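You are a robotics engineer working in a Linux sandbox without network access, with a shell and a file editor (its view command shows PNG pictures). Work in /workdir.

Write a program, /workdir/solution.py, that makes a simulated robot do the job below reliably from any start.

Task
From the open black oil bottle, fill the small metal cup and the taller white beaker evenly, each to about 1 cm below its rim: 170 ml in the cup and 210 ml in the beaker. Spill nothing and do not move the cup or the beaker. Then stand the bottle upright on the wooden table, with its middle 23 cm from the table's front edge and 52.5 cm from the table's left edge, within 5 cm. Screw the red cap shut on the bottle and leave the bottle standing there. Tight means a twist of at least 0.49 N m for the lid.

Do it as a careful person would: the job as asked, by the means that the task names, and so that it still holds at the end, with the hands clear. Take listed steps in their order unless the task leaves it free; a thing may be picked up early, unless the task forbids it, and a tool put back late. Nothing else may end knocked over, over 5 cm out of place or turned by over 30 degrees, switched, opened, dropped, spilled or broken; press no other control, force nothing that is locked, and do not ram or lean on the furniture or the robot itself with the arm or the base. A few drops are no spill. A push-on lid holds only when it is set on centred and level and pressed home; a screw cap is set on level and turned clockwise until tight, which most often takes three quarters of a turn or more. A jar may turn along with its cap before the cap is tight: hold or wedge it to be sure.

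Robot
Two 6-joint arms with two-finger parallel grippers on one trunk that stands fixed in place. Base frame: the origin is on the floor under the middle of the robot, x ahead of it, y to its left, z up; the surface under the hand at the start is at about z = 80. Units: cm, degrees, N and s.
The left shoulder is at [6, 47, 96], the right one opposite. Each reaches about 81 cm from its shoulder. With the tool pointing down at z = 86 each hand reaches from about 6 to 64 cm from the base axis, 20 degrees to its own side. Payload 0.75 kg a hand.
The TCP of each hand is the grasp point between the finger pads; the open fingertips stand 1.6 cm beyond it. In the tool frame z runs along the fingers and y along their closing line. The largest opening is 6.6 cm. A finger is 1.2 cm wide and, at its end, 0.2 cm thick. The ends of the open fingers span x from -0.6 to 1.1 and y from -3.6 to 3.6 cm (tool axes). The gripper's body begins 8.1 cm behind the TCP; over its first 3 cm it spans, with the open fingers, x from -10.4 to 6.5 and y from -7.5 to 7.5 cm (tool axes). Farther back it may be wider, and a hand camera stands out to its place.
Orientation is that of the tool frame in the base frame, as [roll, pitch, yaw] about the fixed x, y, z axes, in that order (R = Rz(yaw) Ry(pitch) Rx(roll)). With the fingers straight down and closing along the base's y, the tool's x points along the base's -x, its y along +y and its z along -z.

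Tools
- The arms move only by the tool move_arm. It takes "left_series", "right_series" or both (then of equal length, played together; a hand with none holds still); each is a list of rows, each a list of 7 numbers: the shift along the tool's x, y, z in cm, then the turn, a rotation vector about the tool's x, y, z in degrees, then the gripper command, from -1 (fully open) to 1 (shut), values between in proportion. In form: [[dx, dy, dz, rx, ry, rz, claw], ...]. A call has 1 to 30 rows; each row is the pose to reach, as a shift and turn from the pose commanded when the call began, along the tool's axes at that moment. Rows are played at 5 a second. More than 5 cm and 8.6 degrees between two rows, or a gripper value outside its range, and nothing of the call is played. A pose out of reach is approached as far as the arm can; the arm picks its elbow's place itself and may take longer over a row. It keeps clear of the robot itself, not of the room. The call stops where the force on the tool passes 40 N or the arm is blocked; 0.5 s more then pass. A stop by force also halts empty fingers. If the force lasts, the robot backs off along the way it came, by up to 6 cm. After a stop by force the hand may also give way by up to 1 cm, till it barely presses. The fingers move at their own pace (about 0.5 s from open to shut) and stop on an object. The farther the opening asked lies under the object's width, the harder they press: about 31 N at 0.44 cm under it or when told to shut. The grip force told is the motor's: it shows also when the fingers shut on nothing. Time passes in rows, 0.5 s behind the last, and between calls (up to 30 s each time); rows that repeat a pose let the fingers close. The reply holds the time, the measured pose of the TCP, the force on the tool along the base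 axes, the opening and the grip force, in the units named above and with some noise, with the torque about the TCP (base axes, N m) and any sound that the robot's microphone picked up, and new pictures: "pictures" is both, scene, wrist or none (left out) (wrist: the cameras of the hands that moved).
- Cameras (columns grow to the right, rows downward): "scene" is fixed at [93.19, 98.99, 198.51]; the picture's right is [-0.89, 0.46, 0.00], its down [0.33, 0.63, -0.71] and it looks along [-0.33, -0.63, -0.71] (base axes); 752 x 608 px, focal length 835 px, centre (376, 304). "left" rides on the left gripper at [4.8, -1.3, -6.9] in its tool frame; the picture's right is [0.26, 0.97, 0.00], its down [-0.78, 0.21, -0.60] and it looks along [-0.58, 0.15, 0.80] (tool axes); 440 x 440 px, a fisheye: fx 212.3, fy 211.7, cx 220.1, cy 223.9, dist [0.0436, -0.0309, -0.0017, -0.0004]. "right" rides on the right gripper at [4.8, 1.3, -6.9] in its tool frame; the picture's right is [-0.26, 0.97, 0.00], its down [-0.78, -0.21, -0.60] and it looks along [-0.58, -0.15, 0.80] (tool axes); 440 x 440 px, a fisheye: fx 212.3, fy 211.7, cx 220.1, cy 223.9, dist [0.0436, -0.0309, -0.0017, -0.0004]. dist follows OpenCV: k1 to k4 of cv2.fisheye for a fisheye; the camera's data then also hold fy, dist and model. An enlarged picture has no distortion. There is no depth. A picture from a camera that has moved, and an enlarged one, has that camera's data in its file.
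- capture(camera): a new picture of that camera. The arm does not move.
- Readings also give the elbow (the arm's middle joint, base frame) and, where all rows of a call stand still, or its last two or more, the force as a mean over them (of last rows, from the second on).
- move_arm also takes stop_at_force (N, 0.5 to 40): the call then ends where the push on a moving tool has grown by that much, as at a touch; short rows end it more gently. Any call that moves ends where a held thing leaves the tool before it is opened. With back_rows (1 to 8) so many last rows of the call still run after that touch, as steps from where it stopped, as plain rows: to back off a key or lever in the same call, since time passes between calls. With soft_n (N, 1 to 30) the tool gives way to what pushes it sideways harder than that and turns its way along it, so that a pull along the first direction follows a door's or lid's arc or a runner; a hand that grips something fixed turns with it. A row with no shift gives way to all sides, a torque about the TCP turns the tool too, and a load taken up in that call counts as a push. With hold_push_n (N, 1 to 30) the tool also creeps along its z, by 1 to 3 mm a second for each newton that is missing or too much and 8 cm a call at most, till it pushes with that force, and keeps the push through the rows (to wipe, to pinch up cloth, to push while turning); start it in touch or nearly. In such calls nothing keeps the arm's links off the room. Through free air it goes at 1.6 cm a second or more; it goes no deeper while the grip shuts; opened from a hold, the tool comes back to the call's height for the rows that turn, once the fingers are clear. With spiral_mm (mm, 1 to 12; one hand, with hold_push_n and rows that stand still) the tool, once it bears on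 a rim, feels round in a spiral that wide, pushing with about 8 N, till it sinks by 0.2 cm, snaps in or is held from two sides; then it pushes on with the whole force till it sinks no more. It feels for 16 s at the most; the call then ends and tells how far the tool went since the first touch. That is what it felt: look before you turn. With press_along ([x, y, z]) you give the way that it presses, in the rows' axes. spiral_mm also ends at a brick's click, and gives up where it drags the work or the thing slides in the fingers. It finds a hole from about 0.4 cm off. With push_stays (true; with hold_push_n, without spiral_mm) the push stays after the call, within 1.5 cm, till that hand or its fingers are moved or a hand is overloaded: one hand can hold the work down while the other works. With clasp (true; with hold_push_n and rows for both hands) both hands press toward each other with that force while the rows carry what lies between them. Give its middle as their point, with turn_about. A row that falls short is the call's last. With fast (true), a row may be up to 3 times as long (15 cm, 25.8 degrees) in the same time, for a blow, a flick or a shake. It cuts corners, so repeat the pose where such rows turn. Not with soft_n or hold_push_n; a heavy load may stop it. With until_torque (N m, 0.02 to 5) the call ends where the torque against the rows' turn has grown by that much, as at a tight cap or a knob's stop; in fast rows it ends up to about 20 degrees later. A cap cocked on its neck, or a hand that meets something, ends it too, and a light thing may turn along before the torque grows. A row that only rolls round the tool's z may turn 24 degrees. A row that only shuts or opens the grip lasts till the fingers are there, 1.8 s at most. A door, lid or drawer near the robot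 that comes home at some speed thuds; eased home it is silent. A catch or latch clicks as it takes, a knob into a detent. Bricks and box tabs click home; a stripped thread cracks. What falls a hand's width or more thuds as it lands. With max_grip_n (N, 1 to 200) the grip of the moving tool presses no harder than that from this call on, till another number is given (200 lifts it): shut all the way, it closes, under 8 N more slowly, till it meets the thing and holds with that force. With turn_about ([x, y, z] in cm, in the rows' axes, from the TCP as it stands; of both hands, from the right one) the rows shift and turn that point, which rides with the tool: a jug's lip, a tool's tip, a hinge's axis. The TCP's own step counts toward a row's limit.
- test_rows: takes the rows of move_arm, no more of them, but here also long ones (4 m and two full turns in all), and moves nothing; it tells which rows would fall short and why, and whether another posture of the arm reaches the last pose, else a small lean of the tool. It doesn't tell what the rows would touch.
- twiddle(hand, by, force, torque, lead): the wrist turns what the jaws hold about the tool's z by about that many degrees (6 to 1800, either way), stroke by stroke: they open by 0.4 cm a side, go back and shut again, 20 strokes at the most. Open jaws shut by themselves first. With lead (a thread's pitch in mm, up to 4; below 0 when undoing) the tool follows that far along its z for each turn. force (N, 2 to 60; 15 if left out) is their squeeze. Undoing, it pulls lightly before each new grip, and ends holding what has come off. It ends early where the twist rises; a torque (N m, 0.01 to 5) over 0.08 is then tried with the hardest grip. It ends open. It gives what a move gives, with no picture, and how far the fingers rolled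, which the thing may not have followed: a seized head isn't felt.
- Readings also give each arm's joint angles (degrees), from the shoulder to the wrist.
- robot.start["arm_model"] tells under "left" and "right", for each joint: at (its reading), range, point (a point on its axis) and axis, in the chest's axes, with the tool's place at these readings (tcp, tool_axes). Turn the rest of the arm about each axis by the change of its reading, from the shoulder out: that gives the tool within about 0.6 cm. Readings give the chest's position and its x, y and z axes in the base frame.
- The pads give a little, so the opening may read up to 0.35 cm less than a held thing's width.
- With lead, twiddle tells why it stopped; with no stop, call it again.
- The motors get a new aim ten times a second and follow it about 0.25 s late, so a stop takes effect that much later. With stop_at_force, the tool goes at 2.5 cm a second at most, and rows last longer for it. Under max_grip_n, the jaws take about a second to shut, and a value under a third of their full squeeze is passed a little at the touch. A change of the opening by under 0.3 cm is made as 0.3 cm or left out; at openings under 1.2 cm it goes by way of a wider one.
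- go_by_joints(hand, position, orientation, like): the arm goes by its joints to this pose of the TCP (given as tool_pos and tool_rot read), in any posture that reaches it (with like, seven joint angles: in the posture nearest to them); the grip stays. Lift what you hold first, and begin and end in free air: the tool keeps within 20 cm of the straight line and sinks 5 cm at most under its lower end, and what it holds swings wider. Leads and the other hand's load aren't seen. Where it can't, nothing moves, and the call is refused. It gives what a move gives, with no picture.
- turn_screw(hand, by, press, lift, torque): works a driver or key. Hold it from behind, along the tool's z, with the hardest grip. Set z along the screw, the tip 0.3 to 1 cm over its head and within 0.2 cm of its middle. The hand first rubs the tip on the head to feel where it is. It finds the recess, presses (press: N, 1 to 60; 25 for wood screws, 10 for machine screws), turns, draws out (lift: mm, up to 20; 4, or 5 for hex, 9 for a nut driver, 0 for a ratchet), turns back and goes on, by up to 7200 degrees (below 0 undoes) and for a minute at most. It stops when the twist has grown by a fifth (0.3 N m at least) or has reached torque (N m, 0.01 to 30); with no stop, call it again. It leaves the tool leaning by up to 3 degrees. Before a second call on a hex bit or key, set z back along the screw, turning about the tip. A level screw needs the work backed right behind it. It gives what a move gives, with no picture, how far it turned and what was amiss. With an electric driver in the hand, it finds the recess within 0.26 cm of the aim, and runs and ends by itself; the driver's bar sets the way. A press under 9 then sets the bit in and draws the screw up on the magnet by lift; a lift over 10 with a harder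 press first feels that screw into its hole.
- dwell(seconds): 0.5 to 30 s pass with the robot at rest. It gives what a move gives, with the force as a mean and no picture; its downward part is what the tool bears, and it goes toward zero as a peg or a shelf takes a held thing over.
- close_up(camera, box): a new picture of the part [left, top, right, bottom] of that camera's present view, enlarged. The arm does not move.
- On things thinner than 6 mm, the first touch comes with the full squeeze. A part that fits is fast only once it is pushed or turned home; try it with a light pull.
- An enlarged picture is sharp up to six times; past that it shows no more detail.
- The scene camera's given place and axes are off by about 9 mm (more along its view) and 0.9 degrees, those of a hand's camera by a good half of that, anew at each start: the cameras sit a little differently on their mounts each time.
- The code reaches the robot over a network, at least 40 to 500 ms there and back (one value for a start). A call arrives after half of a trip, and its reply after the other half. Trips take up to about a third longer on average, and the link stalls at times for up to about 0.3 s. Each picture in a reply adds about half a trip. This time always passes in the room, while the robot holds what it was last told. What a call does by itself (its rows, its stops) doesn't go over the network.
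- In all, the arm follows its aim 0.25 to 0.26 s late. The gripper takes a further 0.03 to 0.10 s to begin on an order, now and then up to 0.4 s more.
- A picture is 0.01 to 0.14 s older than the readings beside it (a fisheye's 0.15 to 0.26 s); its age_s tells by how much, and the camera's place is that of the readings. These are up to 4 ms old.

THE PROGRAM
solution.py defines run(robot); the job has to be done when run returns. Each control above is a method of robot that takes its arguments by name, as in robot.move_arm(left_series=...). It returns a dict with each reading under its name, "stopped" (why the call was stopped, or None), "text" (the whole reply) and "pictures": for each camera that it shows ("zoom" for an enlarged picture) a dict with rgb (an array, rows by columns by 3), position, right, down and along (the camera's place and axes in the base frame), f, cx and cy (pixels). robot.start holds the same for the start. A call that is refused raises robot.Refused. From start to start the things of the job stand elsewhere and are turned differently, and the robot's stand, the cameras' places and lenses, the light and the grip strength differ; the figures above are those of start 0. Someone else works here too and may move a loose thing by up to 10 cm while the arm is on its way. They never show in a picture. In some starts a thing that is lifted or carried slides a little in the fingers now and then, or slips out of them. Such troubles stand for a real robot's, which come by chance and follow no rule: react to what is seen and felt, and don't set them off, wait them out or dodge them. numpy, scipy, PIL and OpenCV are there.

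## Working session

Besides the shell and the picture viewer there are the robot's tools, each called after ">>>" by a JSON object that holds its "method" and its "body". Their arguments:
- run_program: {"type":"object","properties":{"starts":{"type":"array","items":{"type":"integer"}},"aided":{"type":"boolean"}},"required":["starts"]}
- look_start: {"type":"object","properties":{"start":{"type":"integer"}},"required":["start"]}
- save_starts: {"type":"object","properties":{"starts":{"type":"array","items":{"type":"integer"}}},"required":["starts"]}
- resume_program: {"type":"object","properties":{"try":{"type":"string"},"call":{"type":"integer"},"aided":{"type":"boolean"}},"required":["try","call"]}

Start 0 reads:
time: 0.0
left_tool_pos: [28.3, 6.48, 112.85]
left_tool_rot: [179.3, -0.4, 179.9]
left_wrist_force: [1.1, -1.0, 2.4]
left_torque: [0.03, 0.0, -0.01]
left_opening: 6.61
left_grasp_force: 0.1
left_joint angles: [61.2, 28.9, 0.0, 34.5, 0.1, 117.4, 61.0]
left_elbow: [15.49, 29.68, 119.39]
right_tool_pos: [30.66, -17.7, 112.96]
right_tool_rot: [-179.5, -0.3, 180.0]
right_wrist_force: [0.0, -0.6, -1.4]
right_torque: [0.05, -0.03, 0.01]
right_opening: 6.61
right_grasp_force: 0.0
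right_joint angles: [49.9, 7.0, 0.0, 67.8, 0.0, 105.9, 49.9]
right_elbow: [12.2, -39.68, 125.1]
chest position: [-0.02, -0.0, 95.99]
chest axes: [[1.0, 0.0, 0.0], [0.0, 1.0, 0.0], [0.0, 0.0, 1.0]]
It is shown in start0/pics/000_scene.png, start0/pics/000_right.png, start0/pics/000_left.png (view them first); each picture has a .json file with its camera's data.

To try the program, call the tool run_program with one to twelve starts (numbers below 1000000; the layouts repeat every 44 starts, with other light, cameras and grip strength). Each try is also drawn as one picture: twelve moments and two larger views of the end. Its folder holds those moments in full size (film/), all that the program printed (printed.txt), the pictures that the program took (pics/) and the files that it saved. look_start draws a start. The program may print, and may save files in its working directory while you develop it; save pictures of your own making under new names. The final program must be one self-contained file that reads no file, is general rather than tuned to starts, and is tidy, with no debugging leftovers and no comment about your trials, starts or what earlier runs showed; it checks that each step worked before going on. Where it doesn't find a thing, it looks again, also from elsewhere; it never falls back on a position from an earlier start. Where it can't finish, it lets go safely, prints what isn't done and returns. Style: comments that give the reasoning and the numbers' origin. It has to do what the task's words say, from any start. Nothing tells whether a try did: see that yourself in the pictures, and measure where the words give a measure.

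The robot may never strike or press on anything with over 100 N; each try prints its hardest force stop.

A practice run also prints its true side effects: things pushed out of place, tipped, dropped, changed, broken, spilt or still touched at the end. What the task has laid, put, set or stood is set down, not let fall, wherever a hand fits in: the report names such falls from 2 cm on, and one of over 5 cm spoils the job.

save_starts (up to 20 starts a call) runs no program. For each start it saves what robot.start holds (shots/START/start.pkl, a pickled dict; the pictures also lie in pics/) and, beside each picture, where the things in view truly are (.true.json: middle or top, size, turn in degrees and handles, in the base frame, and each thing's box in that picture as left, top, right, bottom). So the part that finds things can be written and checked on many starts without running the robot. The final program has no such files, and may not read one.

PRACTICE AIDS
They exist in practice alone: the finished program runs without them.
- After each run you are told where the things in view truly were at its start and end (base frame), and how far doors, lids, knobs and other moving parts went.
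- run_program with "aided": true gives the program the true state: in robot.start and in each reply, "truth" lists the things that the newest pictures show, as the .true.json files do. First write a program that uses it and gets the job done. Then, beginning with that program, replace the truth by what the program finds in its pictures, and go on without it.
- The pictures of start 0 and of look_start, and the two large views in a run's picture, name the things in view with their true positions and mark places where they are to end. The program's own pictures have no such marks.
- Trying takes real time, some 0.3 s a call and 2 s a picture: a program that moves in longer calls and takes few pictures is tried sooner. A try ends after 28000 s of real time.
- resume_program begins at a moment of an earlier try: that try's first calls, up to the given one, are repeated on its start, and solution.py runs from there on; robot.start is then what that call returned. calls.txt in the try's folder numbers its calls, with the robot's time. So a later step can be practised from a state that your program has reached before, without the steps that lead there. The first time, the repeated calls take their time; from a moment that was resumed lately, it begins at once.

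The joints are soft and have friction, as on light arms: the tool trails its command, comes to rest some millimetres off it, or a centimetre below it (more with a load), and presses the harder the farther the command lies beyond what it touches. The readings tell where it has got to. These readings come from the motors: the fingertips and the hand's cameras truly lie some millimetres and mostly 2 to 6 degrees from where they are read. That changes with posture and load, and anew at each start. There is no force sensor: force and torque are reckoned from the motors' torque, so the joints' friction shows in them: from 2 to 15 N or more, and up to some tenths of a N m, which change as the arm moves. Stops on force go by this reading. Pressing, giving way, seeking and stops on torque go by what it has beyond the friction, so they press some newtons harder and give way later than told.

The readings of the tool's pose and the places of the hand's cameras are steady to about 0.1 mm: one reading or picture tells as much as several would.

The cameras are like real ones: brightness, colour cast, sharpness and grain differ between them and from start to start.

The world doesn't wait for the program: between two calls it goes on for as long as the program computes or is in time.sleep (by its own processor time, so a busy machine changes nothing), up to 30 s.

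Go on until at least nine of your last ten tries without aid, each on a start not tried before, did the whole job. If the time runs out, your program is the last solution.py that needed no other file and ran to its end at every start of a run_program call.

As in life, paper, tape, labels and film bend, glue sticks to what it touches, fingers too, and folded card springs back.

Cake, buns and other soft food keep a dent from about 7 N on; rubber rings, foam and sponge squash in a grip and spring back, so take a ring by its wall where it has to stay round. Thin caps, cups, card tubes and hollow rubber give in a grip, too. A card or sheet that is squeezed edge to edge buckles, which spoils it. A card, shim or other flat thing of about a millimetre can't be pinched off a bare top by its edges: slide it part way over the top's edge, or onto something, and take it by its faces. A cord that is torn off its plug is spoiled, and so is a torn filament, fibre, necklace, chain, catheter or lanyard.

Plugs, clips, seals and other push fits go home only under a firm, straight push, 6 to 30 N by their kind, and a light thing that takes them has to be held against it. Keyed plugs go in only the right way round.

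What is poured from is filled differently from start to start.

```bash
cd /workdir && ls -laR . | head -60 && cat start0/pics/*.json; nproc; free -g; python3 -c "import numpy, scipy, cv2, PIL; print(numpy.__version__, scipy.__version__, cv2.__version__, PIL.__version__)"; python3 --version
```

```text
.:
total 16
drwxr-xr-x  4 agent agent 4096 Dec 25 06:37 .
drwxr-xr-x 22 root  root  4096 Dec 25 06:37 ..
drwxr-xr-x  2 agent agent 4096 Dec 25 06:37 pics
drwxr-xr-x  3 agent agent 4096 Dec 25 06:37 start0

./pics:
total 8
drwxr-xr-x 2 agent agent 4096 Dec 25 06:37 .
drwxr-xr-x 4 agent agent 4096 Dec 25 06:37 ..

./start0:
total 12
drwxr-xr-x 3 agent agent 4096 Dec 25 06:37 .
drwxr-xr-x 4 agent agent 4096 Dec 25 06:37 ..
drwxr-xr-x 2 agent agent 4096 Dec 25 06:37 pics

./start0/pics:
total 1088
drwxr-xr-x 2 agent agent   4096 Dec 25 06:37 .
drwxr-xr-x 3 agent agent   4096 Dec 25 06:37 ..
-rw-r--r-- 1 agent agent    271 Jan  1  1970 000_left.json
-rw-r--r-- 1 agent agent 245316 Jan  1  1970 000_left.png
-rw-r--r-- 1 agent agent    277 Jan  1  1970 000_right.json
-rw-r--r-- 1 agent agent 235750 Jan  1  1970 000_right.png
-rw-r--r-- 1 agent agent    195 Jan  1  1970 000_scene.json
-rw-r--r-- 1 agent agent 606559 Jan  1  1970 000_scene.png
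{"position": [23.6, 5.17, 119.85], "right": [-0.2538, 0.9672, 0.013], "down": [0.7792, 0.1965, 0.5952], "along": [0.5731, 0.1611, -0.8035], "f": 212.3, "cx": 220.1, "cy": 223.9, "fy": 211.7, "dist": [0.0436, -0.0309, -0.0017, -0.0004], "model": "fisheye", "age_s": 0.177}{"position": [25.91, -16.41, 119.83], "right": [0.2559, 0.9667, -0.0091], "down": [0.7785, -0.2006, 0.5948], "along": [0.5731, -0.1593, -0.8038], "f": 212.3, "cx": 220.1, "cy": 223.9, "fy": 211.7, "dist": [0.0436, -0.0309, -0.0017, -0.0004], "model": "fisheye", "age_s": 0.206}{"position": [93.19, 98.99, 198.51], "right": [-0.8858, 0.464, 0.0], "down": [0.3277, 0.6257, -0.7079], "along": [-0.3284, -0.6271, -0.7063], "f": 835.2, "cx": 376.0, "cy": 304.0, "age_s": 0.103}2
               total        used        free      shared  buff/cache   available
Mem:               3           0           3           0           0           3
Swap:              0           0           0
2.3.5 1.16.1 4.12.0 12.3.0
Python 3.13.15
```

View /workdir/start0/pics/000_scene.png

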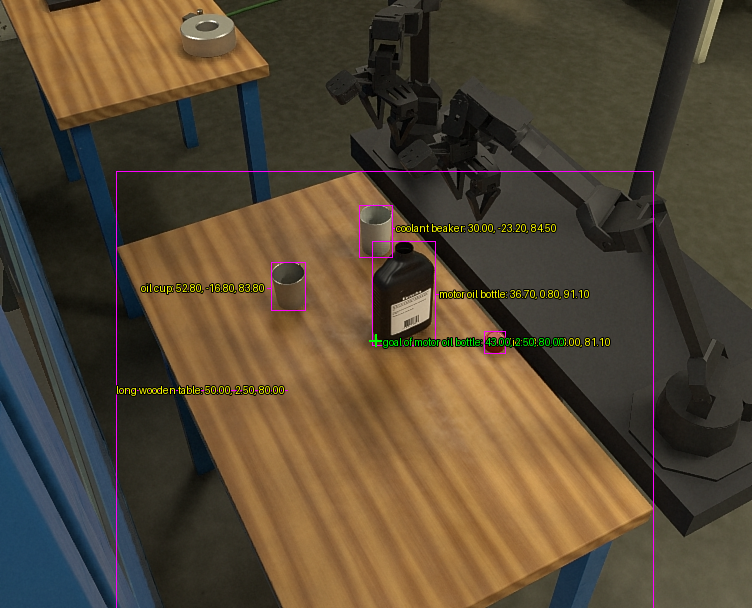

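View /workdir/start0/pics/000_left.png

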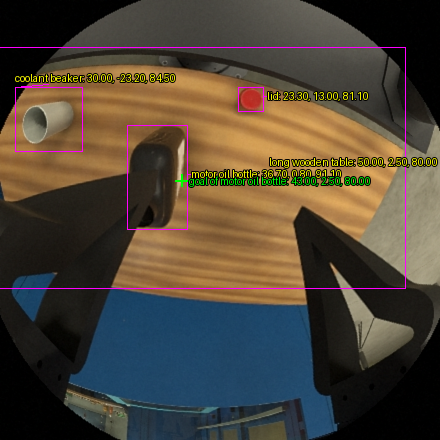

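View /workdir/start0/pics/000_right.png

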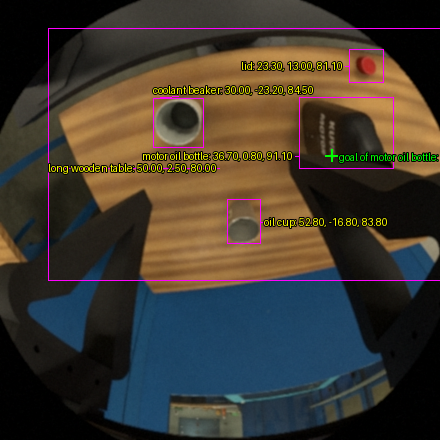

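>>> {"method": "save_starts", "body": {"starts": [0,1,2,3,4,5,6,7,8,9,10,11,12,13,14,15,16,17,18,19]}}

```text
shots/0: start.pkl, pics/000_scene.true.json, pics/000_right.true.json, pics/000_left.true.json
shots/1: start.pkl, pics/000_scene.true.json, pics/000_right.true.json, pics/000_left.true.json
shots/2: start.pkl, pics/000_scene.true.json, pics/000_right.true.json, pics/000_left.true.json
shots/3: start.pkl, pics/000_scene.true.json, pics/000_right.true.json, pics/000_left.true.json
shots/4: start.pkl, pics/000_scene.true.json, pics/000_right.true.json, pics/000_left.true.json
shots/5: start.pkl, pics/000_scene.true.json, pics/000_right.true.json, pics/000_left.true.json
shots/6: start.pkl, pics/000_scene.true.json, pics/000_right.true.json, pics/000_left.true.json
shots/7: start.pkl, pics/000_scene.true.json, pics/000_right.true.json, pics/000_left.true.json
shots/8: start.pkl, pics/000_scene.true.json, pics/000_right.true.json, pics/000_left.true.json
shots/9: start.pkl, pics/000_scene.true.json, pics/000_right.true.json, pics/000_left.true.json
shots/10: start.pkl, pics/000_scene.true.json, pics/000_right.true.json, pics/000_left.true.json
shots/11: start.pkl, pics/000_scene.true.json, pics/000_right.true.json, pics/000_left.true.json
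shots/12: start.pkl, pics/000_scene.true.json, pics/000_right.true.json, pics/000_left.true.json
shots/13: start.pkl, pics/000_scene.true.json, pics/000_right.true.json, pics/000_left.true.json
shots/14: start.pkl, pics/000_scene.true.json, pics/000_right.true.json, pics/000_left.true.json
shots/15: start.pkl, pics/000_scene.true.json, pics/000_right.true.json, pics/000_left.true.json
shots/16: start.pkl, pics/000_scene.true.json, pics/000_right.true.json, pics/000_left.true.json
shots/17: start.pkl, pics/000_scene.true.json, pics/000_right.true.json, pics/000_left.true.json
shots/18: start.pkl, pics/000_scene.true.json, pics/000_right.true.json, pics/000_left.true.json
shots/19: start.pkl, pics/000_scene.true.json, pics/000_right.true.json, pics/000_left.true.json
```

```bash
cd /workdir && ls shots/0 shots/0/pics && cat shots/0/pics/000_scene.true.json && python3 -c "
import pickle
s=pickle.load(open('shots/0/start.pkl','rb'))
for k,v in s.items():
    if k=='pictures':
        for c,p in v.items(): print(c,{a:(b if a!='rgb' else b.shape) for a,b in p.items()})
    else: print(k,':',v)
"
```

```text
shots/0:
pics
start.pkl

shots/0/pics:
000_left.json
000_left.png
000_left.true.json
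000_right.json
000_right.png
000_right.true.json
000_scene.json
000_scene.png
000_scene.true.json
{"time_s": 0.0, "things": [{"name": "motor oil bottle", "centre": [36.7, 0.8, 91.1], "size": [11.7, 5.8, 22.3], "yaw": 4.0, "tilt": 0, "foot_top_z": [80.0, 102.3], "box": [372, 241, 435, 345]}, {"name": "oil cup", "centre": [52.8, -16.8, 83.8], "size": [6.6, 6.4, 7.5], "yaw": 176.0, "tilt": 0, "foot_top_z": [80.0, 87.5], "box": [271, 262, 305, 310]}, {"name": "coolant beaker", "centre": [30.0, -23.2, 84.5], "size": [6.8, 6.6, 9.0], "yaw": 167.0, "tilt": 0, "foot_top_z": [80.0, 89.0], "box": [359, 205, 392, 257]}, {"name": "long wooden table", "top": [50.0, 2.5, 80.0], "size": [99.0, 54.0], "yaw": 90.0, "box": [116, 171, 653, 608]}, {"name": "lid", "centre": [23.3, 13.0, 81.1], "size": [4.0, 4.0, 2.2], "yaw": 90.0, "tilt": 0, "foot_top_z": [80.0, 82.2], "box": [484, 331, 505, 353]}]}stopped : None
text : time: 0.0
left_tool_pos: [28.3, 6.48, 112.85]
left_tool_rot: [179.3, -0.4, 179.9]
left_wrist_force: [1.1, -1.0, 2.4]
left_torque: [0.03, 0.0, -0.01]
left_opening: 6.61
left_grasp_force: 0.1
left_joint angles: [61.2, 28.9, 0.0, 34.5, 0.1, 117.4, 61.0]
left_elbow: [15.49, 29.68, 119.39]
right_tool_pos: [30.66, -17.7, 112.96]
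right_tool_rot: [-179.5, -0.3, 180.0]
right_wrist_force: [0.0, -0.6, -1.4]
right_torque: [0.05, -0.03, 0.01]
right_opening: 6.61
right_grasp_force: 0.0
right_joint angles: [49.9, 7.0, 0.0, 67.8, 0.0, 105.9, 49.9]
right_elbow: [12.2, -39.68, 125.1]
chest position: [-0.02, -0.0, 95.99]
chest axes: [[1.0, 0.0, 0.0], [0.0, 1.0, 0.0], [0.0, 0.0, 1.0]]
time : 0.0
left_tool_pos : [28.3, 6.48, 112.85]
left_tool_rot : [179.3, -0.4, 179.9]
left_wrist_force : [1.1, -1.0, 2.4]
left_torque : [0.03, 0.0, -0.01]
left_opening : 6.61
left_grasp_force : 0.1
left_joint angles : [61.2, 28.9, 0.0, 34.5, 0.1, 117.4, 61.0]
left_elbow : [15.49, 29.68, 119.39]
right_tool_pos : [30.66, -17.7, 112.96]
right_tool_rot : [-179.5, -0.3, 180.0]
right_wrist_force : [0.0, -0.6, -1.4]
right_torque : [0.05, -0.03, 0.01]
right_opening : 6.61
right_grasp_force : 0.0
right_joint angles : [49.9, 7.0, 0.0, 67.8, 0.0, 105.9, 49.9]
right_elbow : [12.2, -39.68, 125.1]
chest position : [-0.02, -0.0, 95.99]
chest axes : [[1.0, 0.0, 0.0], [0.0, 1.0, 0.0], [0.0, 0.0, 1.0]]
scene {'position': array([ 93.19,  98.99, 198.51]), 'right': array([-0.8858,  0.464 ,  0.    ]), 'down': array([ 0.3277,  0.6257, -0.7079]), 'along': array([-0.3284, -0.6271, -0.7063]), 'f': 835.2, 'cx': 376.0, 'cy': 304.0, 'age_s': 0.103, 'rgb': (608, 752, 3)}
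right {'position': array([ 25.91, -16.41, 119.83]), 'right': array([ 0.2559,  0.9667, -0.0091]), 'down': array([ 0.7785, -0.2006,  0.5948]), 'along': array([ 0.5731, -0.1593, -0.8038]), 'f': 212.3, 'cx': 220.1, 'cy': 223.9, 'fy': 211.7, 'dist': array([ 0.0436, -0.0309, -0.0017, -0.0004]), 'model': 'fisheye', 'age_s': 0.206, 'rgb': (440, 440, 3)}
left {'position': array([ 23.6 ,   5.17, 119.85]), 'right': array([-0.2538,  0.9672,  0.013 ]), 'down': array([0.7792, 0.1965, 0.5952]), 'along': array([ 0.5731,  0.1611, -0.8035]), 'f': 212.3, 'cx': 220.1, 'cy': 223.9, 'fy': 211.7, 'dist': array([ 0.0436, -0.0309, -0.0017, -0.0004]), 'model': 'fisheye', 'age_s': 0.177, 'rgb': (440, 440, 3)}
arm_model : {'left': {'at': [61.16, 28.86, 0.0, 34.53, 0.06, 117.4, 61.04], 'range': [[-175.0, 175.0], [-104.0, 70.0], [0.0, 0.0], [2.0, 178.0], [-175.0, 175.0], [-105.0, 126.0], [-175.0, 175.0]], 'point': [[6.0, 47.0, -4.81], [6.0, 47.0, 0.0], [6.0, 47.0, 0.0], [15.5, 29.75, 23.4], [24.13, 14.08, 32.36], [28.44, 6.25, 36.84], [28.36, 6.37, 26.36]], 'axis': [[0.0, 0.0, -1.0], [0.876, 0.4823, 0.0], [0.0, 0.0, 0.0], [0.876, 0.4823, 0.0], [-0.4313, 0.7832, -0.4479], [0.8762, 0.482, -0.0009], [0.0074, -0.0116, 0.9999]], 'slides': [False, False, False, False, False, False, False], 'tcp': [28.3, 6.48, 16.86], 'tool_axes': [[-1.0, 0.0018, 0.0066], [0.0018, 0.9999, 0.0116], [-0.0066, 0.0116, -0.9999]]}, 'right': {'at': [49.94, 6.98, 0.0, 67.77, -0.03, 105.89, 49.86], 'range': [[-175.0, 175.0], [-104.0, 70.0], [0.0, 0.0], [2.0, 178.0], [-175.0, 175.0], [-105.0, 126.0], [-175.0, 175.0]], 'point': [[6.0, -47.0, -4.8], [6.0, -47.0, 0.0], [6.0, -47.0, 0.0], [12.15, -39.68, 29.05], [24.57, -24.92, 34.31], [30.78, -17.53, 36.94], [30.71, -17.62, 26.47]], 'axis': [[0.0, 0.0, 1.0], [-0.7654, 0.6436, 0.0], [0.0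, 0.0, 0.0], [-0.7654, 0.6436, 0.0], [0.6209, 0.7385, 0.263], [-0.7653, 0.6436, -0.0004], [-0.0068, -0.0088, -0.9999]], 'slides': [False, False, False, False, False, False, False], 'tcp': [30.65, -17.71, 16.97], 'tool_axes': [[-1.0, -0.0005, 0.006], [-0.0006, 1.0, -0.0088], [-0.006, -0.0088, -0.9999]]}}
```

>>> {"method": "save_starts", "body": {"starts": [20,21,22,23,24,25,26,27,28,29,30,31,32,33,34,35,36,37,38,39]}}

```text
shots/20: start.pkl, pics/000_scene.true.json, pics/000_right.true.json, pics/000_left.true.json
shots/21: start.pkl, pics/000_scene.true.json, pics/000_right.true.json, pics/000_left.true.json
shots/22: start.pkl, pics/000_scene.true.json, pics/000_right.true.json, pics/000_left.true.json
shots/23: start.pkl, pics/000_scene.true.json, pics/000_right.true.json, pics/000_left.true.json
shots/24: start.pkl, pics/000_scene.true.json, pics/000_right.true.json, pics/000_left.true.json
shots/25: start.pkl, pics/000_scene.true.json, pics/000_right.true.json, pics/000_left.true.json
shots/26: start.pkl, pics/000_scene.true.json, pics/000_right.true.json, pics/000_left.true.json
shots/27: start.pkl, pics/000_scene.true.json, pics/000_right.true.json, pics/000_left.true.json
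shots/28: start.pkl, pics/000_scene.true.json, pics/000_right.true.json, pics/000_left.true.json
shots/29: start.pkl, pics/000_scene.true.json, pics/000_right.true.json, pics/000_left.true.json
shots/30: start.pkl, pics/000_scene.true.json, pics/000_right.true.json, pics/000_left.true.json
shots/31: start.pkl, pics/000_scene.true.json, pics/000_right.true.json, pics/000_left.true.json
shots/32: start.pkl, pics/000_scene.true.json, pics/000_right.true.json, pics/000_left.true.json
shots/33: start.pkl, pics/000_scene.true.json, pics/000_right.true.json, pics/000_left.true.json
shots/34: start.pkl, pics/000_scene.true.json, pics/000_right.true.json, pics/000_left.true.json
shots/35: start.pkl, pics/000_scene.true.json, pics/000_right.true.json, pics/000_left.true.json
shots/36: start.pkl, pics/000_scene.true.json, pics/000_right.true.json, pics/000_left.true.json
shots/37: start.pkl, pics/000_scene.true.json, pics/000_right.true.json, pics/000_left.true.json
shots/38: start.pkl, pics/000_scene.true.json, pics/000_right.true.json, pics/000_left.true.json
shots/39: start.pkl, pics/000_scene.true.json, pics/000_right.true.json, pics/000_left.true.json
```

>>> {"method": "save_starts", "body": {"starts": [40,41,42,43,44,45,46,47,88,89]}}

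```text
shots/40: start.pkl, pics/000_scene.true.json, pics/000_right.true.json, pics/000_left.true.json
shots/41: start.pkl, pics/000_scene.true.json, pics/000_right.true.json, pics/000_left.true.json
shots/42: start.pkl, pics/000_scene.true.json, pics/000_right.true.json, pics/000_left.true.json
shots/43: start.pkl, pics/000_scene.true.json, pics/000_right.true.json, pics/000_left.true.json
shots/44: start.pkl, pics/000_scene.true.json, pics/000_right.true.json, pics/000_left.true.json
shots/45: start.pkl, pics/000_scene.true.json, pics/000_right.true.json, pics/000_left.true.json
shots/46: start.pkl, pics/000_scene.true.json, pics/000_right.true.json, pics/000_left.true.json
shots/47: start.pkl, pics/000_scene.true.json, pics/000_right.true.json, pics/000_left.true.json
shots/88: start.pkl, pics/000_scene.true.json, pics/000_right.true.json, pics/000_left.true.json
shots/89: start.pkl, pics/000_scene.true.json, pics/000_right.true.json, pics/000_left.true.json
```

```bash
cd /workdir && cat > lay.py <<'E'
import json,pickle,glob,numpy as np
for i in list(range(48))+[88,89]:
    T={}
    for c in ['left','right','scene']:
        for t in json.load(open(f'shots/{i}/pics/000_{c}.true.json'))['things']: T[t['name']]=t
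    s=pickle.load(open(f'shots/{i}/start.pkl','rb'))
    def f(n):
        t=T.get(n)
        if t is None: return '-'
        c=t.get('centre',t.get('top'))
        return f"{c[0]:.0f},{c[1]:.0f}"
    b=T['motor oil bottle'];tb=T['long wooden table']
    print(i,'B',f('motor oil bottle'),b['yaw'],b['size'],'C',f('oil cup'),T['oil cup']['size'][1:],'K',f('coolant beaker'),T['coolant beaker']['size'][1:],'L',f('lid'),'T',tb['top'],tb['size'],tb['yaw'],'cam',s['pictures']['scene']['position'].round().astype(int), [n for n in T if n not in('motor oil bottle','oil cup','coolant beaker','lid','long wooden table')])
E
python3 lay.py
```

```text
0 B 37,1 4.0 [11.7, 5.8, 22.3] C 53,-17 [6.4, 7.5] K 30,-23 [6.6, 9.0] L 23,13 T [50.0, 2.5, 80.0] [99.0, 54.0] 90.0 cam [ 93  99 199] []
1 B 55,6 -128.0 [11.7, 5.8, 22.3] C 68,-28 [6.4, 7.5] K 42,-17 [6.6, 9.0] L - T [50.0, -2.5, 80.0] [99.0, 54.0] 90.0 cam [ 90  79 179] []
2 B 63,9 -137.0 [11.7, 5.8, 22.3] C 70,-10 [6.4, 7.5] K 44,-18 [6.6, 9.0] L 45,8 T [50.0, -2.5, 80.0] [99.0, 54.0] 90.0 cam [ 68 -81 172] []
3 B 27,4 -151.0 [11.7, 5.8, 22.3] C 46,-8 [6.4, 7.5] K 32,-13 [6.6, 9.0] L 29,20 T [50.0, 17.5, 80.0] [99.0, 54.0] 90.0 cam [ 75 105 161] []
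4 B 62,9 -47.0 [11.7, 5.8, 22.3] C 72,-10 [6.4, 7.5] K 54,-12 [6.6, 9.0] L 41,13 T [50.0, 2.5, 80.0] [99.0, 54.0] 90.0 cam [ 28 -63 185] []
5 B 36,-13 -79.0 [11.7, 5.8, 22.3] C 48,-7 [6.4, 7.5] K 40,-28 [6.6, 9.0] L 29,3 T [50.0, 7.5, 80.0] [99.0, 54.0] 90.0 cam [ 75 -76 165] []
6 B 47,11 -113.0 [11.7, 5.8, 22.3] C 59,-0 [6.4, 7.5] K 27,-11 [6.6, 9.0] L 29,15 T [50.0, 7.5, 80.0] [99.0, 54.0] 90.0 cam [ 26 -84 162] []
7 B 29,5 116.0 [11.7, 5.8, 22.3] C 56,1 [6.4, 7.5] K 43,-15 [6.6, 9.0] L 34,20 T [55.0, 12.5, 80.0] [99.0, 54.0] 90.0 cam [ 87  91 169] []
8 B 34,17 -63.0 [11.7, 5.8, 22.3] C 52,-7 [6.4, 7.5] K 32,-20 [6.6, 9.0] L 22,18 T [50.0, 7.5, 80.0] [99.0, 54.0] 90.0 cam [ 76 -45 194] []
9 B 27,1 134.0 [11.7, 5.8, 22.3] C 55,-1 [6.4, 7.5] K 36,-19 [6.6, 9.0] L 24,13 T [50.0, 2.5, 80.0] [99.0, 54.0] 90.0 cam [ 67  75 183] []
10 B 38,15 -64.0 [11.7, 5.8, 22.3] C 45,0 [6.4, 7.5] K 37,-19 [6.6, 9.0] L 24,23 T [50.0, 12.5, 80.0] [99.0, 54.0] 90.0 cam [ 46 -71 176] []
11 B 35,-14 4.0 [11.7, 5.8, 22.3] C 53,-13 [6.4, 7.5] K 40,-23 [6.6, 9.0] L 29,3 T [50.0, 2.5, 80.0] [99.0, 54.0] 90.0 cam [ 74 -63 185] []
12 B 32,-19 -105.0 [11.7, 5.8, 22.3] C 60,-19 [6.4, 7.5] K 37,-37 [6.6, 9.0] L - T [55.0, 2.5, 80.0] [99.0, 54.0] 90.0 cam [ 83 -56 188] []
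13 B 24,-13 -107.0 [11.7, 5.8, 22.3] C 62,-26 [6.4, 7.5] K 38,-38 [6.6, 9.0] L 29,-3 T [50.0, 2.5, 80.0] [99.0, 54.0] 90.0 cam [ 81  94 208] []
14 B 44,15 -116.0 [11.7, 5.8, 22.3] C 58,5 [6.4, 7.5] K 45,-21 [6.6, 9.0] L 25,18 T [50.0, 7.5, 80.0] [99.0, 54.0] 90.0 cam [ 75 -67 177] []
15 B 49,5 -71.0 [11.7, 5.8, 22.3] C 51,-17 [6.4, 7.5] K 39,-5 [6.6, 9.0] L 29,15 T [50.0, 12.5, 80.0] [99.0, 54.0] 90.0 cam [ 79 -41 192] []
16 B 36,11 -45.0 [11.7, 5.8, 22.3] C 54,-12 [6.4, 7.5] K 29,-3 [6.6, 9.0] L 24,23 T [50.0, 12.5, 80.0] [99.0, 54.0] 90.0 cam [  33 -106  189] []
17 B 28,1 -148.0 [11.7, 5.8, 22.3] C 51,-18 [6.4, 7.5] K 33,-18 [6.6, 9.0] L 26,18 T [50.0, 7.5, 80.0] [99.0, 54.0] 90.0 cam [ 76  82 176] []
18 B 38,-5 5.0 [11.7, 5.8, 22.3] C 51,-17 [6.4, 7.5] K 38,-37 [6.6, 9.0] L 34,2 T [55.0, 2.5, 80.0] [99.0, 54.0] 90.0 cam [ 28  91 166] []
19 B 26,-6 171.0 [11.7, 5.8, 22.3] C 57,-26 [6.4, 7.5] K 39,-22 [6.6, 9.0] L 29,4 T [50.0, 12.5, 80.0] [99.0, 54.0] 90.0 cam [ 65 -70 172] []
20 B 64,6 -123.0 [11.7, 5.8, 22.3] C 73,-21 [6.4, 7.5] K 57,-30 [6.6, 9.0] L 44,8 T [50.0, -2.5, 80.0] [99.0, 54.0] 90.0 cam [ 82  85 177] []
21 B 51,5 -38.0 [11.7, 5.8, 22.3] C 58,-17 [6.4, 7.5] K 38,-3 [6.6, 9.0] L 29,16 T [50.0, 12.5, 80.0] [99.0, 54.0] 90.0 cam [ 79 -52 184] []
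22 B 35,25 -127.0 [11.7, 5.8, 22.3] C 53,0 [6.4, 7.5] K 33,-6 [6.6, 9.0] L 25,23 T [50.0, 12.5, 80.0] [99.0, 54.0] 90.0 cam [ 51 -66 180] []
23 B 33,-5 -175.0 [11.7, 5.8, 22.3] C 48,-3 [6.4, 7.5] K 54,-19 [6.6, 9.0] L 29,9 T [50.0, 7.5, 80.0] [99.0, 54.0] 90.0 cam [ 82  94 157] []
24 B 46,-7 -15.0 [11.7, 5.8, 22.3] C 63,-20 [6.4, 7.5] K 34,-19 [6.6, 9.0] L 34,7 T [55.0, 12.5, 80.0] [99.0, 54.0] 90.0 cam [ 66 -58 185] []
25 B 41,-9 -63.0 [11.7, 5.8, 22.3] C 59,-27 [6.4, 7.5] K 38,-24 [6.6, 9.0] L 34,5 T [55.0, 7.5, 80.0] [99.0, 54.0] 90.0 cam [ 50  80 185] []Traceback (most recent call last):
  File "/workdir/lay.py", line 12, in <module>
    b=T['motor oil bottle'];tb=T['long wooden table']
                               ~^^^^^^^^^^^^^^^^^^^^^
KeyError: 'long wooden table'
```

```bash
cd /workdir && cat > lay.py <<'E'
import json,pickle,glob,numpy as np
for i in list(range(26,48))+[88,89]:
    T={}
    for c in ['left','right','scene']:
        for t in json.load(open(f'shots/{i}/pics/000_{c}.true.json'))['things']: T[t['name']]=t
    s=pickle.load(open(f'shots/{i}/start.pkl','rb'))
    def f(n):
        t=T.get(n)
        if t is None: return '-'
        c=t.get('centre',t.get('top'))
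        return f"{c[0]:.0f},{c[1]:.0f}"
    b=T['motor oil bottle'];tb=T.get('long wooden table',{})
    print(i,'B',f('motor oil bottle'),b['yaw'],'C',f('oil cup'),'K',f('coolant beaker'),'L',f('lid'),'T',tb.get('top'),tb.get('size'),'cam',s['pictures']['scene']['position'].round().astype(int), [n for n in T if n not in('motor oil bottle','oil cup','coolant beaker','lid','long wooden table')], s['left_tool_pos'],s['right_tool_pos'])
E
python3 lay.py
cat > mont.py <<'E'
import sys
from PIL import Image, ImageDraw
def mont(files,out,cols,w,h,labels=None):
    rows=(len(files)+cols-1)//cols
    M=Image.new('RGB',(cols*w,rows*h))
    for k,f in enumerate(files):
        im=(Image.open(f) if isinstance(f,str) else Image.fromarray(f)).convert('RGB').resize((w,h),Image.LANCZOS)
        ImageDraw.Draw(im).text((3,3),str(labels[k] if labels else k),fill=(255,255,0))
        M.paste(im,((k%cols)*w,(k//cols)*h))
    M.save(out)
E
python3 -c "
from mont import *
ids=list(range(1,13))
mont([f'shots/{i}/pics/000_scene.png' for i in ids],'m.png',4,470,380,ids)"
```

```text
26 B 49,10 -100.0 C 62,-15 K 30,-13 L 29,13 T None None cam [ -2  65 195] [] [24.24, 66.7, 112.3] [27.9, -7.92, 112.88]
27 B 67,10 -131.0 C 69,-6 K 55,-19 L 47,18 T [50.0, 7.5, 80.0] [99.0, 54.0] cam [ 29 -73 218] [] [31.3, 16.73, 112.91] [26.84, -11.09, 114.99]
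28 B 31,7 155.0 C 56,3 K 52,-8 L 34,22 T [55.0, 22.5, 80.0] [99.0, 54.0] cam [ 87 -94 180] [] [30.81, 17.66, 116.22] [28.05, -7.32, 112.89]
29 B 37,-1 61.0 C 56,-16 K 28,-16 L 23,8 T [50.0, -2.5, 80.0] [99.0, 54.0] cam [ 87  93 203] [] [28.47, 5.72, 112.81] [30.09, -18.71, 113.02]
30 B 26,-18 -3.0 C 66,-23 K 38,-29 L - T [50.0, -12.5, 80.0] [99.0, 54.0] cam [ 44  78 178] [] [30.02, 46.99, 116.5] [33.47, -41.28, 116.82]
31 B 37,-13 -12.0 C 66,-16 K 39,-24 L 34,10 T [55.0, 7.5, 80.0] [99.0, 54.0] cam [ 85  75 180] [] [28.03, 7.52, 112.85] [28.97, -20.41, 113.05]
32 B 45,-8 36.0 C 73,-12 K 65,-25 L 44,8 T [50.0, -2.5, 80.0] [99.0, 54.0] cam [ 84  73 217] [] [27.33, 9.81, 112.89] [30.13, -18.69, 112.99]
33 B 28,-6 18.0 C 56,-18 K 41,-18 L 29,12 T [50.0, 7.5, 80.0] [99.0, 54.0] cam [ 86  84 168] [] [28.13, 7.2, 112.79] [28.77, -20.73, 113.03]
34 B 50,-5 99.0 C 47,-23 K 31,-29 L 29,7 T [50.0, 2.5, 80.0] [99.0, 54.0] cam [ 79 -86 156] [] [27.87, 8.18, 112.89] [31.02, -17.07, 115.03]
35 B 39,13 -71.0 C 45,-11 K 36,-22 L 23,18 T [50.0, 7.5, 80.0] [99.0, 54.0] cam [ 77 -57 185] [] [30.84, 17.5, 113.0] [28.46, -5.59, 112.85]
36 B 45,1 -72.0 C 63,-11 K 35,-26 L 29,6 T [50.0, 7.5, 80.0] [99.0, 54.0] cam [ 67  90 171] [] [27.54, 9.35, 112.83] [26.66, -11.37, 112.92]
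37 B 51,4 -122.0 C 64,-0 K 50,-21 L 44,18 T [50.0, 7.5, 80.0] [99.0, 54.0] cam [ 46  74 186] [] [26.3, 12.37, 112.91] [26.72, -11.37, 112.98]
38 B 29,5 -171.0 C 51,-18 K 32,-14 L 24,13 T [50.0, 2.5, 80.0] [99.0, 54.0] cam [ 74  83 172] [] [26.78, 11.16, 112.94] [27.07, -10.52, 112.85]
39 B 51,-6 68.0 C 72,-16 K 62,-12 L 41,8 T [50.0, -2.5, 80.0] [99.0, 54.0] cam [ 56 -87 168] [] [26.98, 10.71, 112.88] [30.49, -18.05, 116.4]
40 B 34,-15 87.0 C 56,-16 K 44,-42 L 29,-1 T [50.0, 7.5, 80.0] [99.0, 54.0] cam [ 46  84 177] [] [39.67, 46.99, 112.64] [28.04, -21.66, 113.04]
41 B 47,2 119.0 C 63,-11 K 34,-8 L 29,10 T [50.0, 7.5, 80.0] [99.0, 54.0] cam [ 75  90 168] [] [26.03, 12.9, 112.96] [25.75, -13.38, 112.93]
42 B 24,-11 137.0 C 52,-21 K 41,-21 L 29,4 T [50.0, 2.5, 80.0] [99.0, 54.0] cam [102 131 221] [] [30.07, 47.03, 115.78] [30.99, -28.15, 113.04]
43 B 60,3 -166.0 C 72,-12 K 40,-12 L 42,13 T [50.0, 2.5, 80.0] [99.0, 54.0] cam [ 96  78 160] [] [31.3, 16.73, 112.93] [26.24, -12.4, 115.7]
44 B 37,1 4.0 C 53,-17 K 30,-23 L 23,13 T [50.0, 2.5, 80.0] [99.0, 54.0] cam [ 96  98 198] [] [28.06, 7.47, 112.89] [30.65, -17.73, 112.96]
45 B 55,6 -128.0 C 68,-28 K 42,-17 L 41,8 T [50.0, -2.5, 80.0] [99.0, 54.0] cam [ -7  81 170] [] [26.78, 64.05, 112.59] [26.36, -12.01, 112.97]
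46 B 63,9 -137.0 C 70,-10 K 44,-18 L 45,8 T [50.0, -2.5, 80.0] [99.0, 54.0] cam [ 13 -56 192] [] [25.47, 65.48, 112.35] [27.61, -8.89, 112.89]
47 B 27,4 -151.0 C 46,-8 K 32,-13 L 29,20 T [50.0, 17.5, 80.0] [99.0, 54.0] cam [ 84  95 168] [] [29.01, 20.34, 112.96] [28.44, -5.5, 112.83]
88 B 37,1 4.0 C 53,-17 K 30,-23 L 23,13 T [50.0, 2.5, 80.0] [99.0, 54.0] cam [ 76 104 202] [] [27.22, 10.14, 112.91] [25.92, -12.92, 112.93]
89 B 55,6 -128.0 C 68,-28 K 42,-17 L 41,8 T [50.0, -2.5, 80.0] [99.0, 54.0] cam [ 27  80 168] [] [26.48, 11.94, 112.97] [26.62, -11.54, 112.93]
```

View /workdir/m.png

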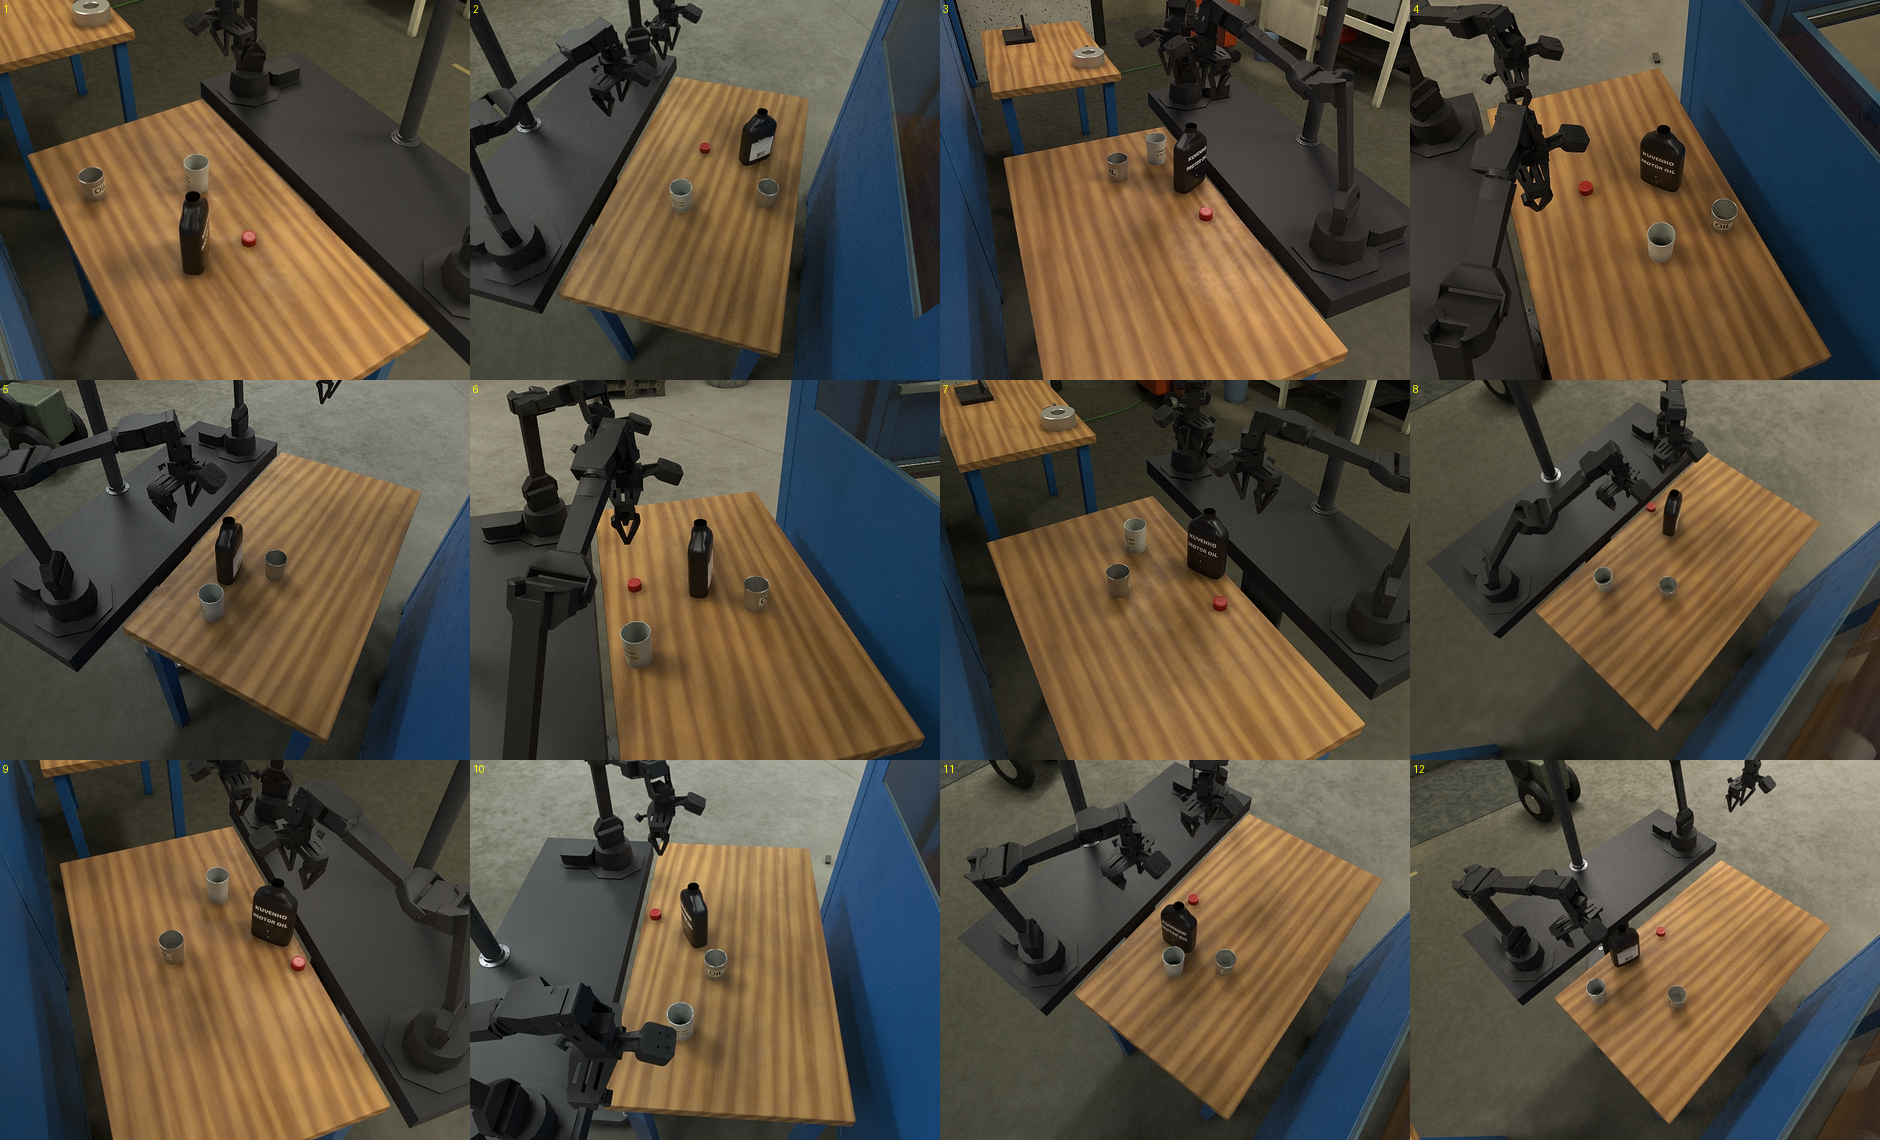

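```bash
cd /workdir && cat > solution.py <<'E'
import numpy as np, pickle
def run(robot):
    s=robot.start
    print([k for k in s])
    print(s['truth'])
    print([m for m in dir(robot) if not m.startswith('_')])
    tr=s['truth']
    things=tr['scene']['things'] if isinstance(tr,dict) and 'scene' in tr else None
    for b in ([340,230,470,350],[255,245,325,325],[340,195,410,265],[465,312,525,372]):
        r=robot.close_up(camera='scene',box=b)
        print(r['text'][:300], {k:(v if k!='rgb' else v.shape) for k,v in r['pictures']['zoom'].items()})
    r=robot.close_up(camera='left',box=[100,100,220,240])
    print({k:(v if k!='rgb' else v.shape) for k,v in r['pictures']['zoom'].items()})
    r=robot.test_rows(right_series=[[0,0,0,0,60,0,-1]])
    print(r)
    r=robot.move_arm(right_series=[[0,0,-2,0,0,0,-1]],pictures='wrist')
    print({k:v for k,v in r.items() if k not in('pictures','text')})
E
```

```text
(no output)
```

>>> {"method": "run_program", "body": {"starts": [0], "aided": true}}

```text
start 0: the program ran to its end; ended at 2 s after 7 calls; force stops 0; side effects: none; picture: runs/004_start0/film.png
truly, at the start (base frame, cm): motor oil bottle middle [36.7, 0.8, 91.1], turned 4.0 degrees; oil cup middle [52.8, -16.8, 83.8], turned 176.0 degrees; coolant beaker middle [30.0, -23.2, 84.5], turned 167.0 degrees; long wooden table top [50.0, 2.5, 80.0], turned 90.0 degrees; lid middle [23.3, 13.0, 81.1], turned 90.0 degrees
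truly, at the end (base frame, cm): motor oil bottle middle [36.7, 0.8, 91.1], turned 4.0 degrees; oil cup middle [52.8, -16.8, 83.8], turned 176.0 degrees; coolant beaker middle [30.0, -23.2, 84.5], turned 167.0 degrees; long wooden table top [50.0, 2.5, 80.0], turned 90.0 degrees; lid middle [23.3, 13.0, 81.1], turned 90.0 degrees
 no clear posture reaches the last pose from here; it does with the tool turned by [15.0, 0.0, -26.0] degrees about the base axes)', 'right hand would fall short': 'row 1 (row 1: joint 5 at its end (1 is at the shoulder); short by 0.1 cm and 34.0 degrees; no clear posture reaches the last pose from here; it does with the tool turned by [15.0, 0.0, -26.0] degrees about the base axes)', 'truth': [{'name': 'motor oil bottle', 'centre': [36.7, 0.8, 91.1], 'size': [11.7, 5.8, 22.3], 'yaw': 4.0, 'tilt': 0, 'foot_top_z': [80.0, 102.3]}, {'name': 'oil cup', 'centre': [52.8, -16.8, 83.8], 'size': [6.6, 6.4, 7.5], 'yaw': 176.0, 'tilt': 0, 'foot_top_z': [80.0, 87.5]}, {'name': 'coolant beaker', 'centre': [30.0, -23.2, 84.5], 'size': [6.8, 6.6, 9.0], 'yaw': 167.0, 'tilt': 0, 'foot_top_z': [80.0, 89.0]}, {'name': 'long wooden table', 'top': [50.0, 2.5, 80.0], 'size': [99.0, 54.0], 'yaw': 90.0}, {'name': 'lid', 'centre': [23.3, 13.0, 81.1], 'size': [4.0, 4.0, 2.2], 'yaw': 90.0, 'tilt': 0, 'foot_top_z': [80.0, 82.2]}], 'pictures': {}}
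{'stopped': None, 'time': 2.0, 'left_tool_pos': [28.25, 6.56, 113.14], 'left_tool_rot': [179.5, -0.3, 179.9], 'left_wrist_force': [-9.9, 19.5, -15.0], 'left_torque': [-0.36, -0.07, -0.01], 'left_opening': 6.61, 'left_grasp_force': 0.2, 'left_joint angles': [61.2, 28.8, 0.0, 33.9, 0.0, 117.9, 61.0], 'left_elbow': [15.49, 29.68, 119.39], 'right_tool_pos': [30.51, -17.85, 115.07], 'right_tool_rot': [-179.7, -0.3, -180.0], 'right_wrist_force': [-12.0, -13.8, -14.5], 'right_torque': [0.14, -0.21, -0.05], 'right_opening': 6.61, 'right_grasp_force': 0.1, 'right_joint angles': [49.9, 7.9, 0.0, 62.4, 0.1, 110.2, 49.9], 'right_elbow': [12.4, -39.31, 124.89], "right joints allow a turn about the tool's z of": [120.0, -220.0], 'chest position': [-0.02, -0.0, 95.99], 'chest axes': [[1.0, 0.0, 0.0], [0.0, 1.0, 0.0], [0.0, 0.0, 1.0]], 'truth': [{'name': 'motor oil bottle', 'centre': [36.7, 0.8, 91.1], 'size': [11.7, 5.8, 22.3], 'yaw': 4.0, 'tilt': 0, 'foot_top_z': [80.0, 102.3]}, {'name': 'oil cup', 'centre': [52.8, -16.8, 83.8], 'size': [6.6, 6.4, 7.5], 'yaw': 176.0, 'tilt': 0, 'foot_top_z': [80.0, 87.5]}, {'name': 'coolant beaker', 'centre': [30.0, -23.2, 84.5], 'size': [6.8, 6.6, 9.0], 'yaw': 167.0, 'tilt': 0, 'foot_top_z': [80.0, 89.0]}, {'name': 'long wooden table', 'top': [50.0, 2.5, 80.0], 'size': [99.0, 54.0], 'yaw': 90.0}, {'name': 'lid', 'centre': [23.3, 13.0, 81.1], 'size': [4.0, 4.0, 2.2], 'yaw': 90.0, 'tilt': 0, 'foot_top_z': [80.0, 82.2]}]}
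```

```bash
cd /workdir && ls runs/004_start0 runs/004_start0/pics && cut -c1-900 runs/004_start0/printed.txt | sed -n '1p;3,9p'; cat runs/004_start0/calls.txt; python3 -c "
from mont import *
import glob
f=sorted(glob.glob('runs/004_start0/pics/*zoom*.png'))
print(f,[Image.open(x).size for x in f])
mont(f,'m.png',3,600,600)"
```

```text
runs/004_start0:
calls.txt
film
film.png
pics
printed.txt
solution.py

runs/004_start0/pics:
000_left.json
000_left.png
000_right.json
000_right.png
000_scene.json
000_scene.png
001_zoom.json
001_zoom.png
002_zoom.json
002_zoom.png
003_zoom.json
003_zoom.png
004_zoom.json
004_zoom.png
005_zoom.json
005_zoom.png
007_right.json
007_right.png
['stopped', 'text', 'time', 'left_tool_pos', 'left_tool_rot', 'left_wrist_force', 'left_torque', 'left_opening', 'left_grasp_force', 'left_joint angles', 'left_elbow', 'right_tool_pos', 'right_tool_rot', 'right_wrist_force', 'right_torque', 'right_opening', 'right_grasp_force', 'right_joint angles', 'right_elbow', 'chest position', 'chest axes', 'truth', 'pictures', 'arm_model']
['Refused', 'start']
5.07 times; it has an f, cx and cy of its own {'position': array([ 93.19,  98.99, 198.51]), 'right': array([-0.8858,  0.464 ,  0.    ]), 'down': array([ 0.3277,  0.6257, -0.7079]), 'along': array([-0.3284, -0.6271, -0.7063]), 'f': 4231.8, 'cx': 229.1, 'cy': 374.9, 'age_s': 0.126, 'rgb': (608, 752, 3)}
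7.60 times; it has an f, cx and cy of its own {'position': array([ 93.19,  98.99, 198.51]), 'right': array([-0.8858,  0.464 ,  0.    ]), 'down': array([ 0.3277,  0.6257, -0.7079]), 'along': array([-0.3284, -0.6271, -0.7063]), 'f': 6347.8, 'cx': 1029.6, 'cy': 448.4, 'age_s': 0.08, 'rgb': (608, 752, 3)}
8.69 times; it has an f, cx and cy of its own {'position': array([ 93.19,  98.99, 198.51]), 'right': array([-0.8858,  0.464 ,  0.    ]), 'down': array([ 0.3277,  0.6257, -0.7079]), 'along': array([-0.3284, -0.6271, -0.7063]), 'f': 7254.6, 'cx': 384.7, 'cy': 946.7, 'age_s': 0.09, 'rgb': (608, 752, 3)}
10.13 times; it has an f, cx and cy of its own {'position': array([ 93.19,  98.99, 198.51]), 'right': array([-0.8858,  0.464 ,  0.    ]), 'down': array([ 0.3277,  0.6257, -0.7079]), 'along': array([-0.3284, -0.6271, -0.7063]), 'f': 8463.7, 'cx': -829.9, 'cy': -81.1, 'age_s': 0.121, 'rgb': (608, 752, 3)}
{'position': array([ 23.6 ,   5.29, 120.12]), 'right': array([-0.254 ,  0.9671,  0.0107]), 'down': array([0.7783, 0.1978, 0.5959]), 'along': array([ 0.5741,  0.1597, -0.803 ]), 'f': 531.4, 'cx': 410.8, 'cy': 394.8, 'age_s': 0.182, 'rgb': (440, 440, 3)}
{'stopped': None, 'text': 'right hand would fall short: row 1 (row 1: joint 5 at its end (1 is at the shoulder); short by 0.1 cm and 34.0 degrees; no clear posture reaches the last pose from here; it does with the tool turned by [15.0, 0.0, -26.0] degrees about the base axes)', 'right hand would fall short': 'row 1 (row 1: joint 5 at its end (1 is at the shoulder); short by 0.1 cm and 34.0 degrees; no clear posture reaches the last pose from here; it does with the tool turned by [15.0, 0.0, -26.0] degrees about the base axes)', 'truth': [{'name': 'motor oil bottle', 'centre': [36.7, 0.8, 91.1], 'size': [11.7, 5.8, 22.3], 'yaw': 4.0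, 'tilt': 0, 'foot_top_z': [80.0, 102.3]}, {'name': 'oil cup', 'centre': [52.8, -16.8, 83.8], 'size': [6.6, 6.4, 7.5], 'yaw': 176.0, 'tilt': 0, 'foot_top_z': [80.0, 87.5]}, {'name': 'coolant beaker', 'centre': [30.0, -23.2, 84.5], 'size': [6.8, 6.6, 9.0], 'yaw'
1 0.1 s close_up
2 0.3 s close_up
3 0.5 s close_up
4 0.8 s close_up
5 1.0 s close_up
6 1.2 s test_rows
7 2.0 s move_arm
['runs/004_start0/pics/001_zoom.png', 'runs/004_start0/pics/002_zoom.png', 'runs/004_start0/pics/003_zoom.png', 'runs/004_start0/pics/004_zoom.png', 'runs/004_start0/pics/005_zoom.png'] [(752, 608), (752, 608), (752, 608), (752, 608), (440, 440)]
```

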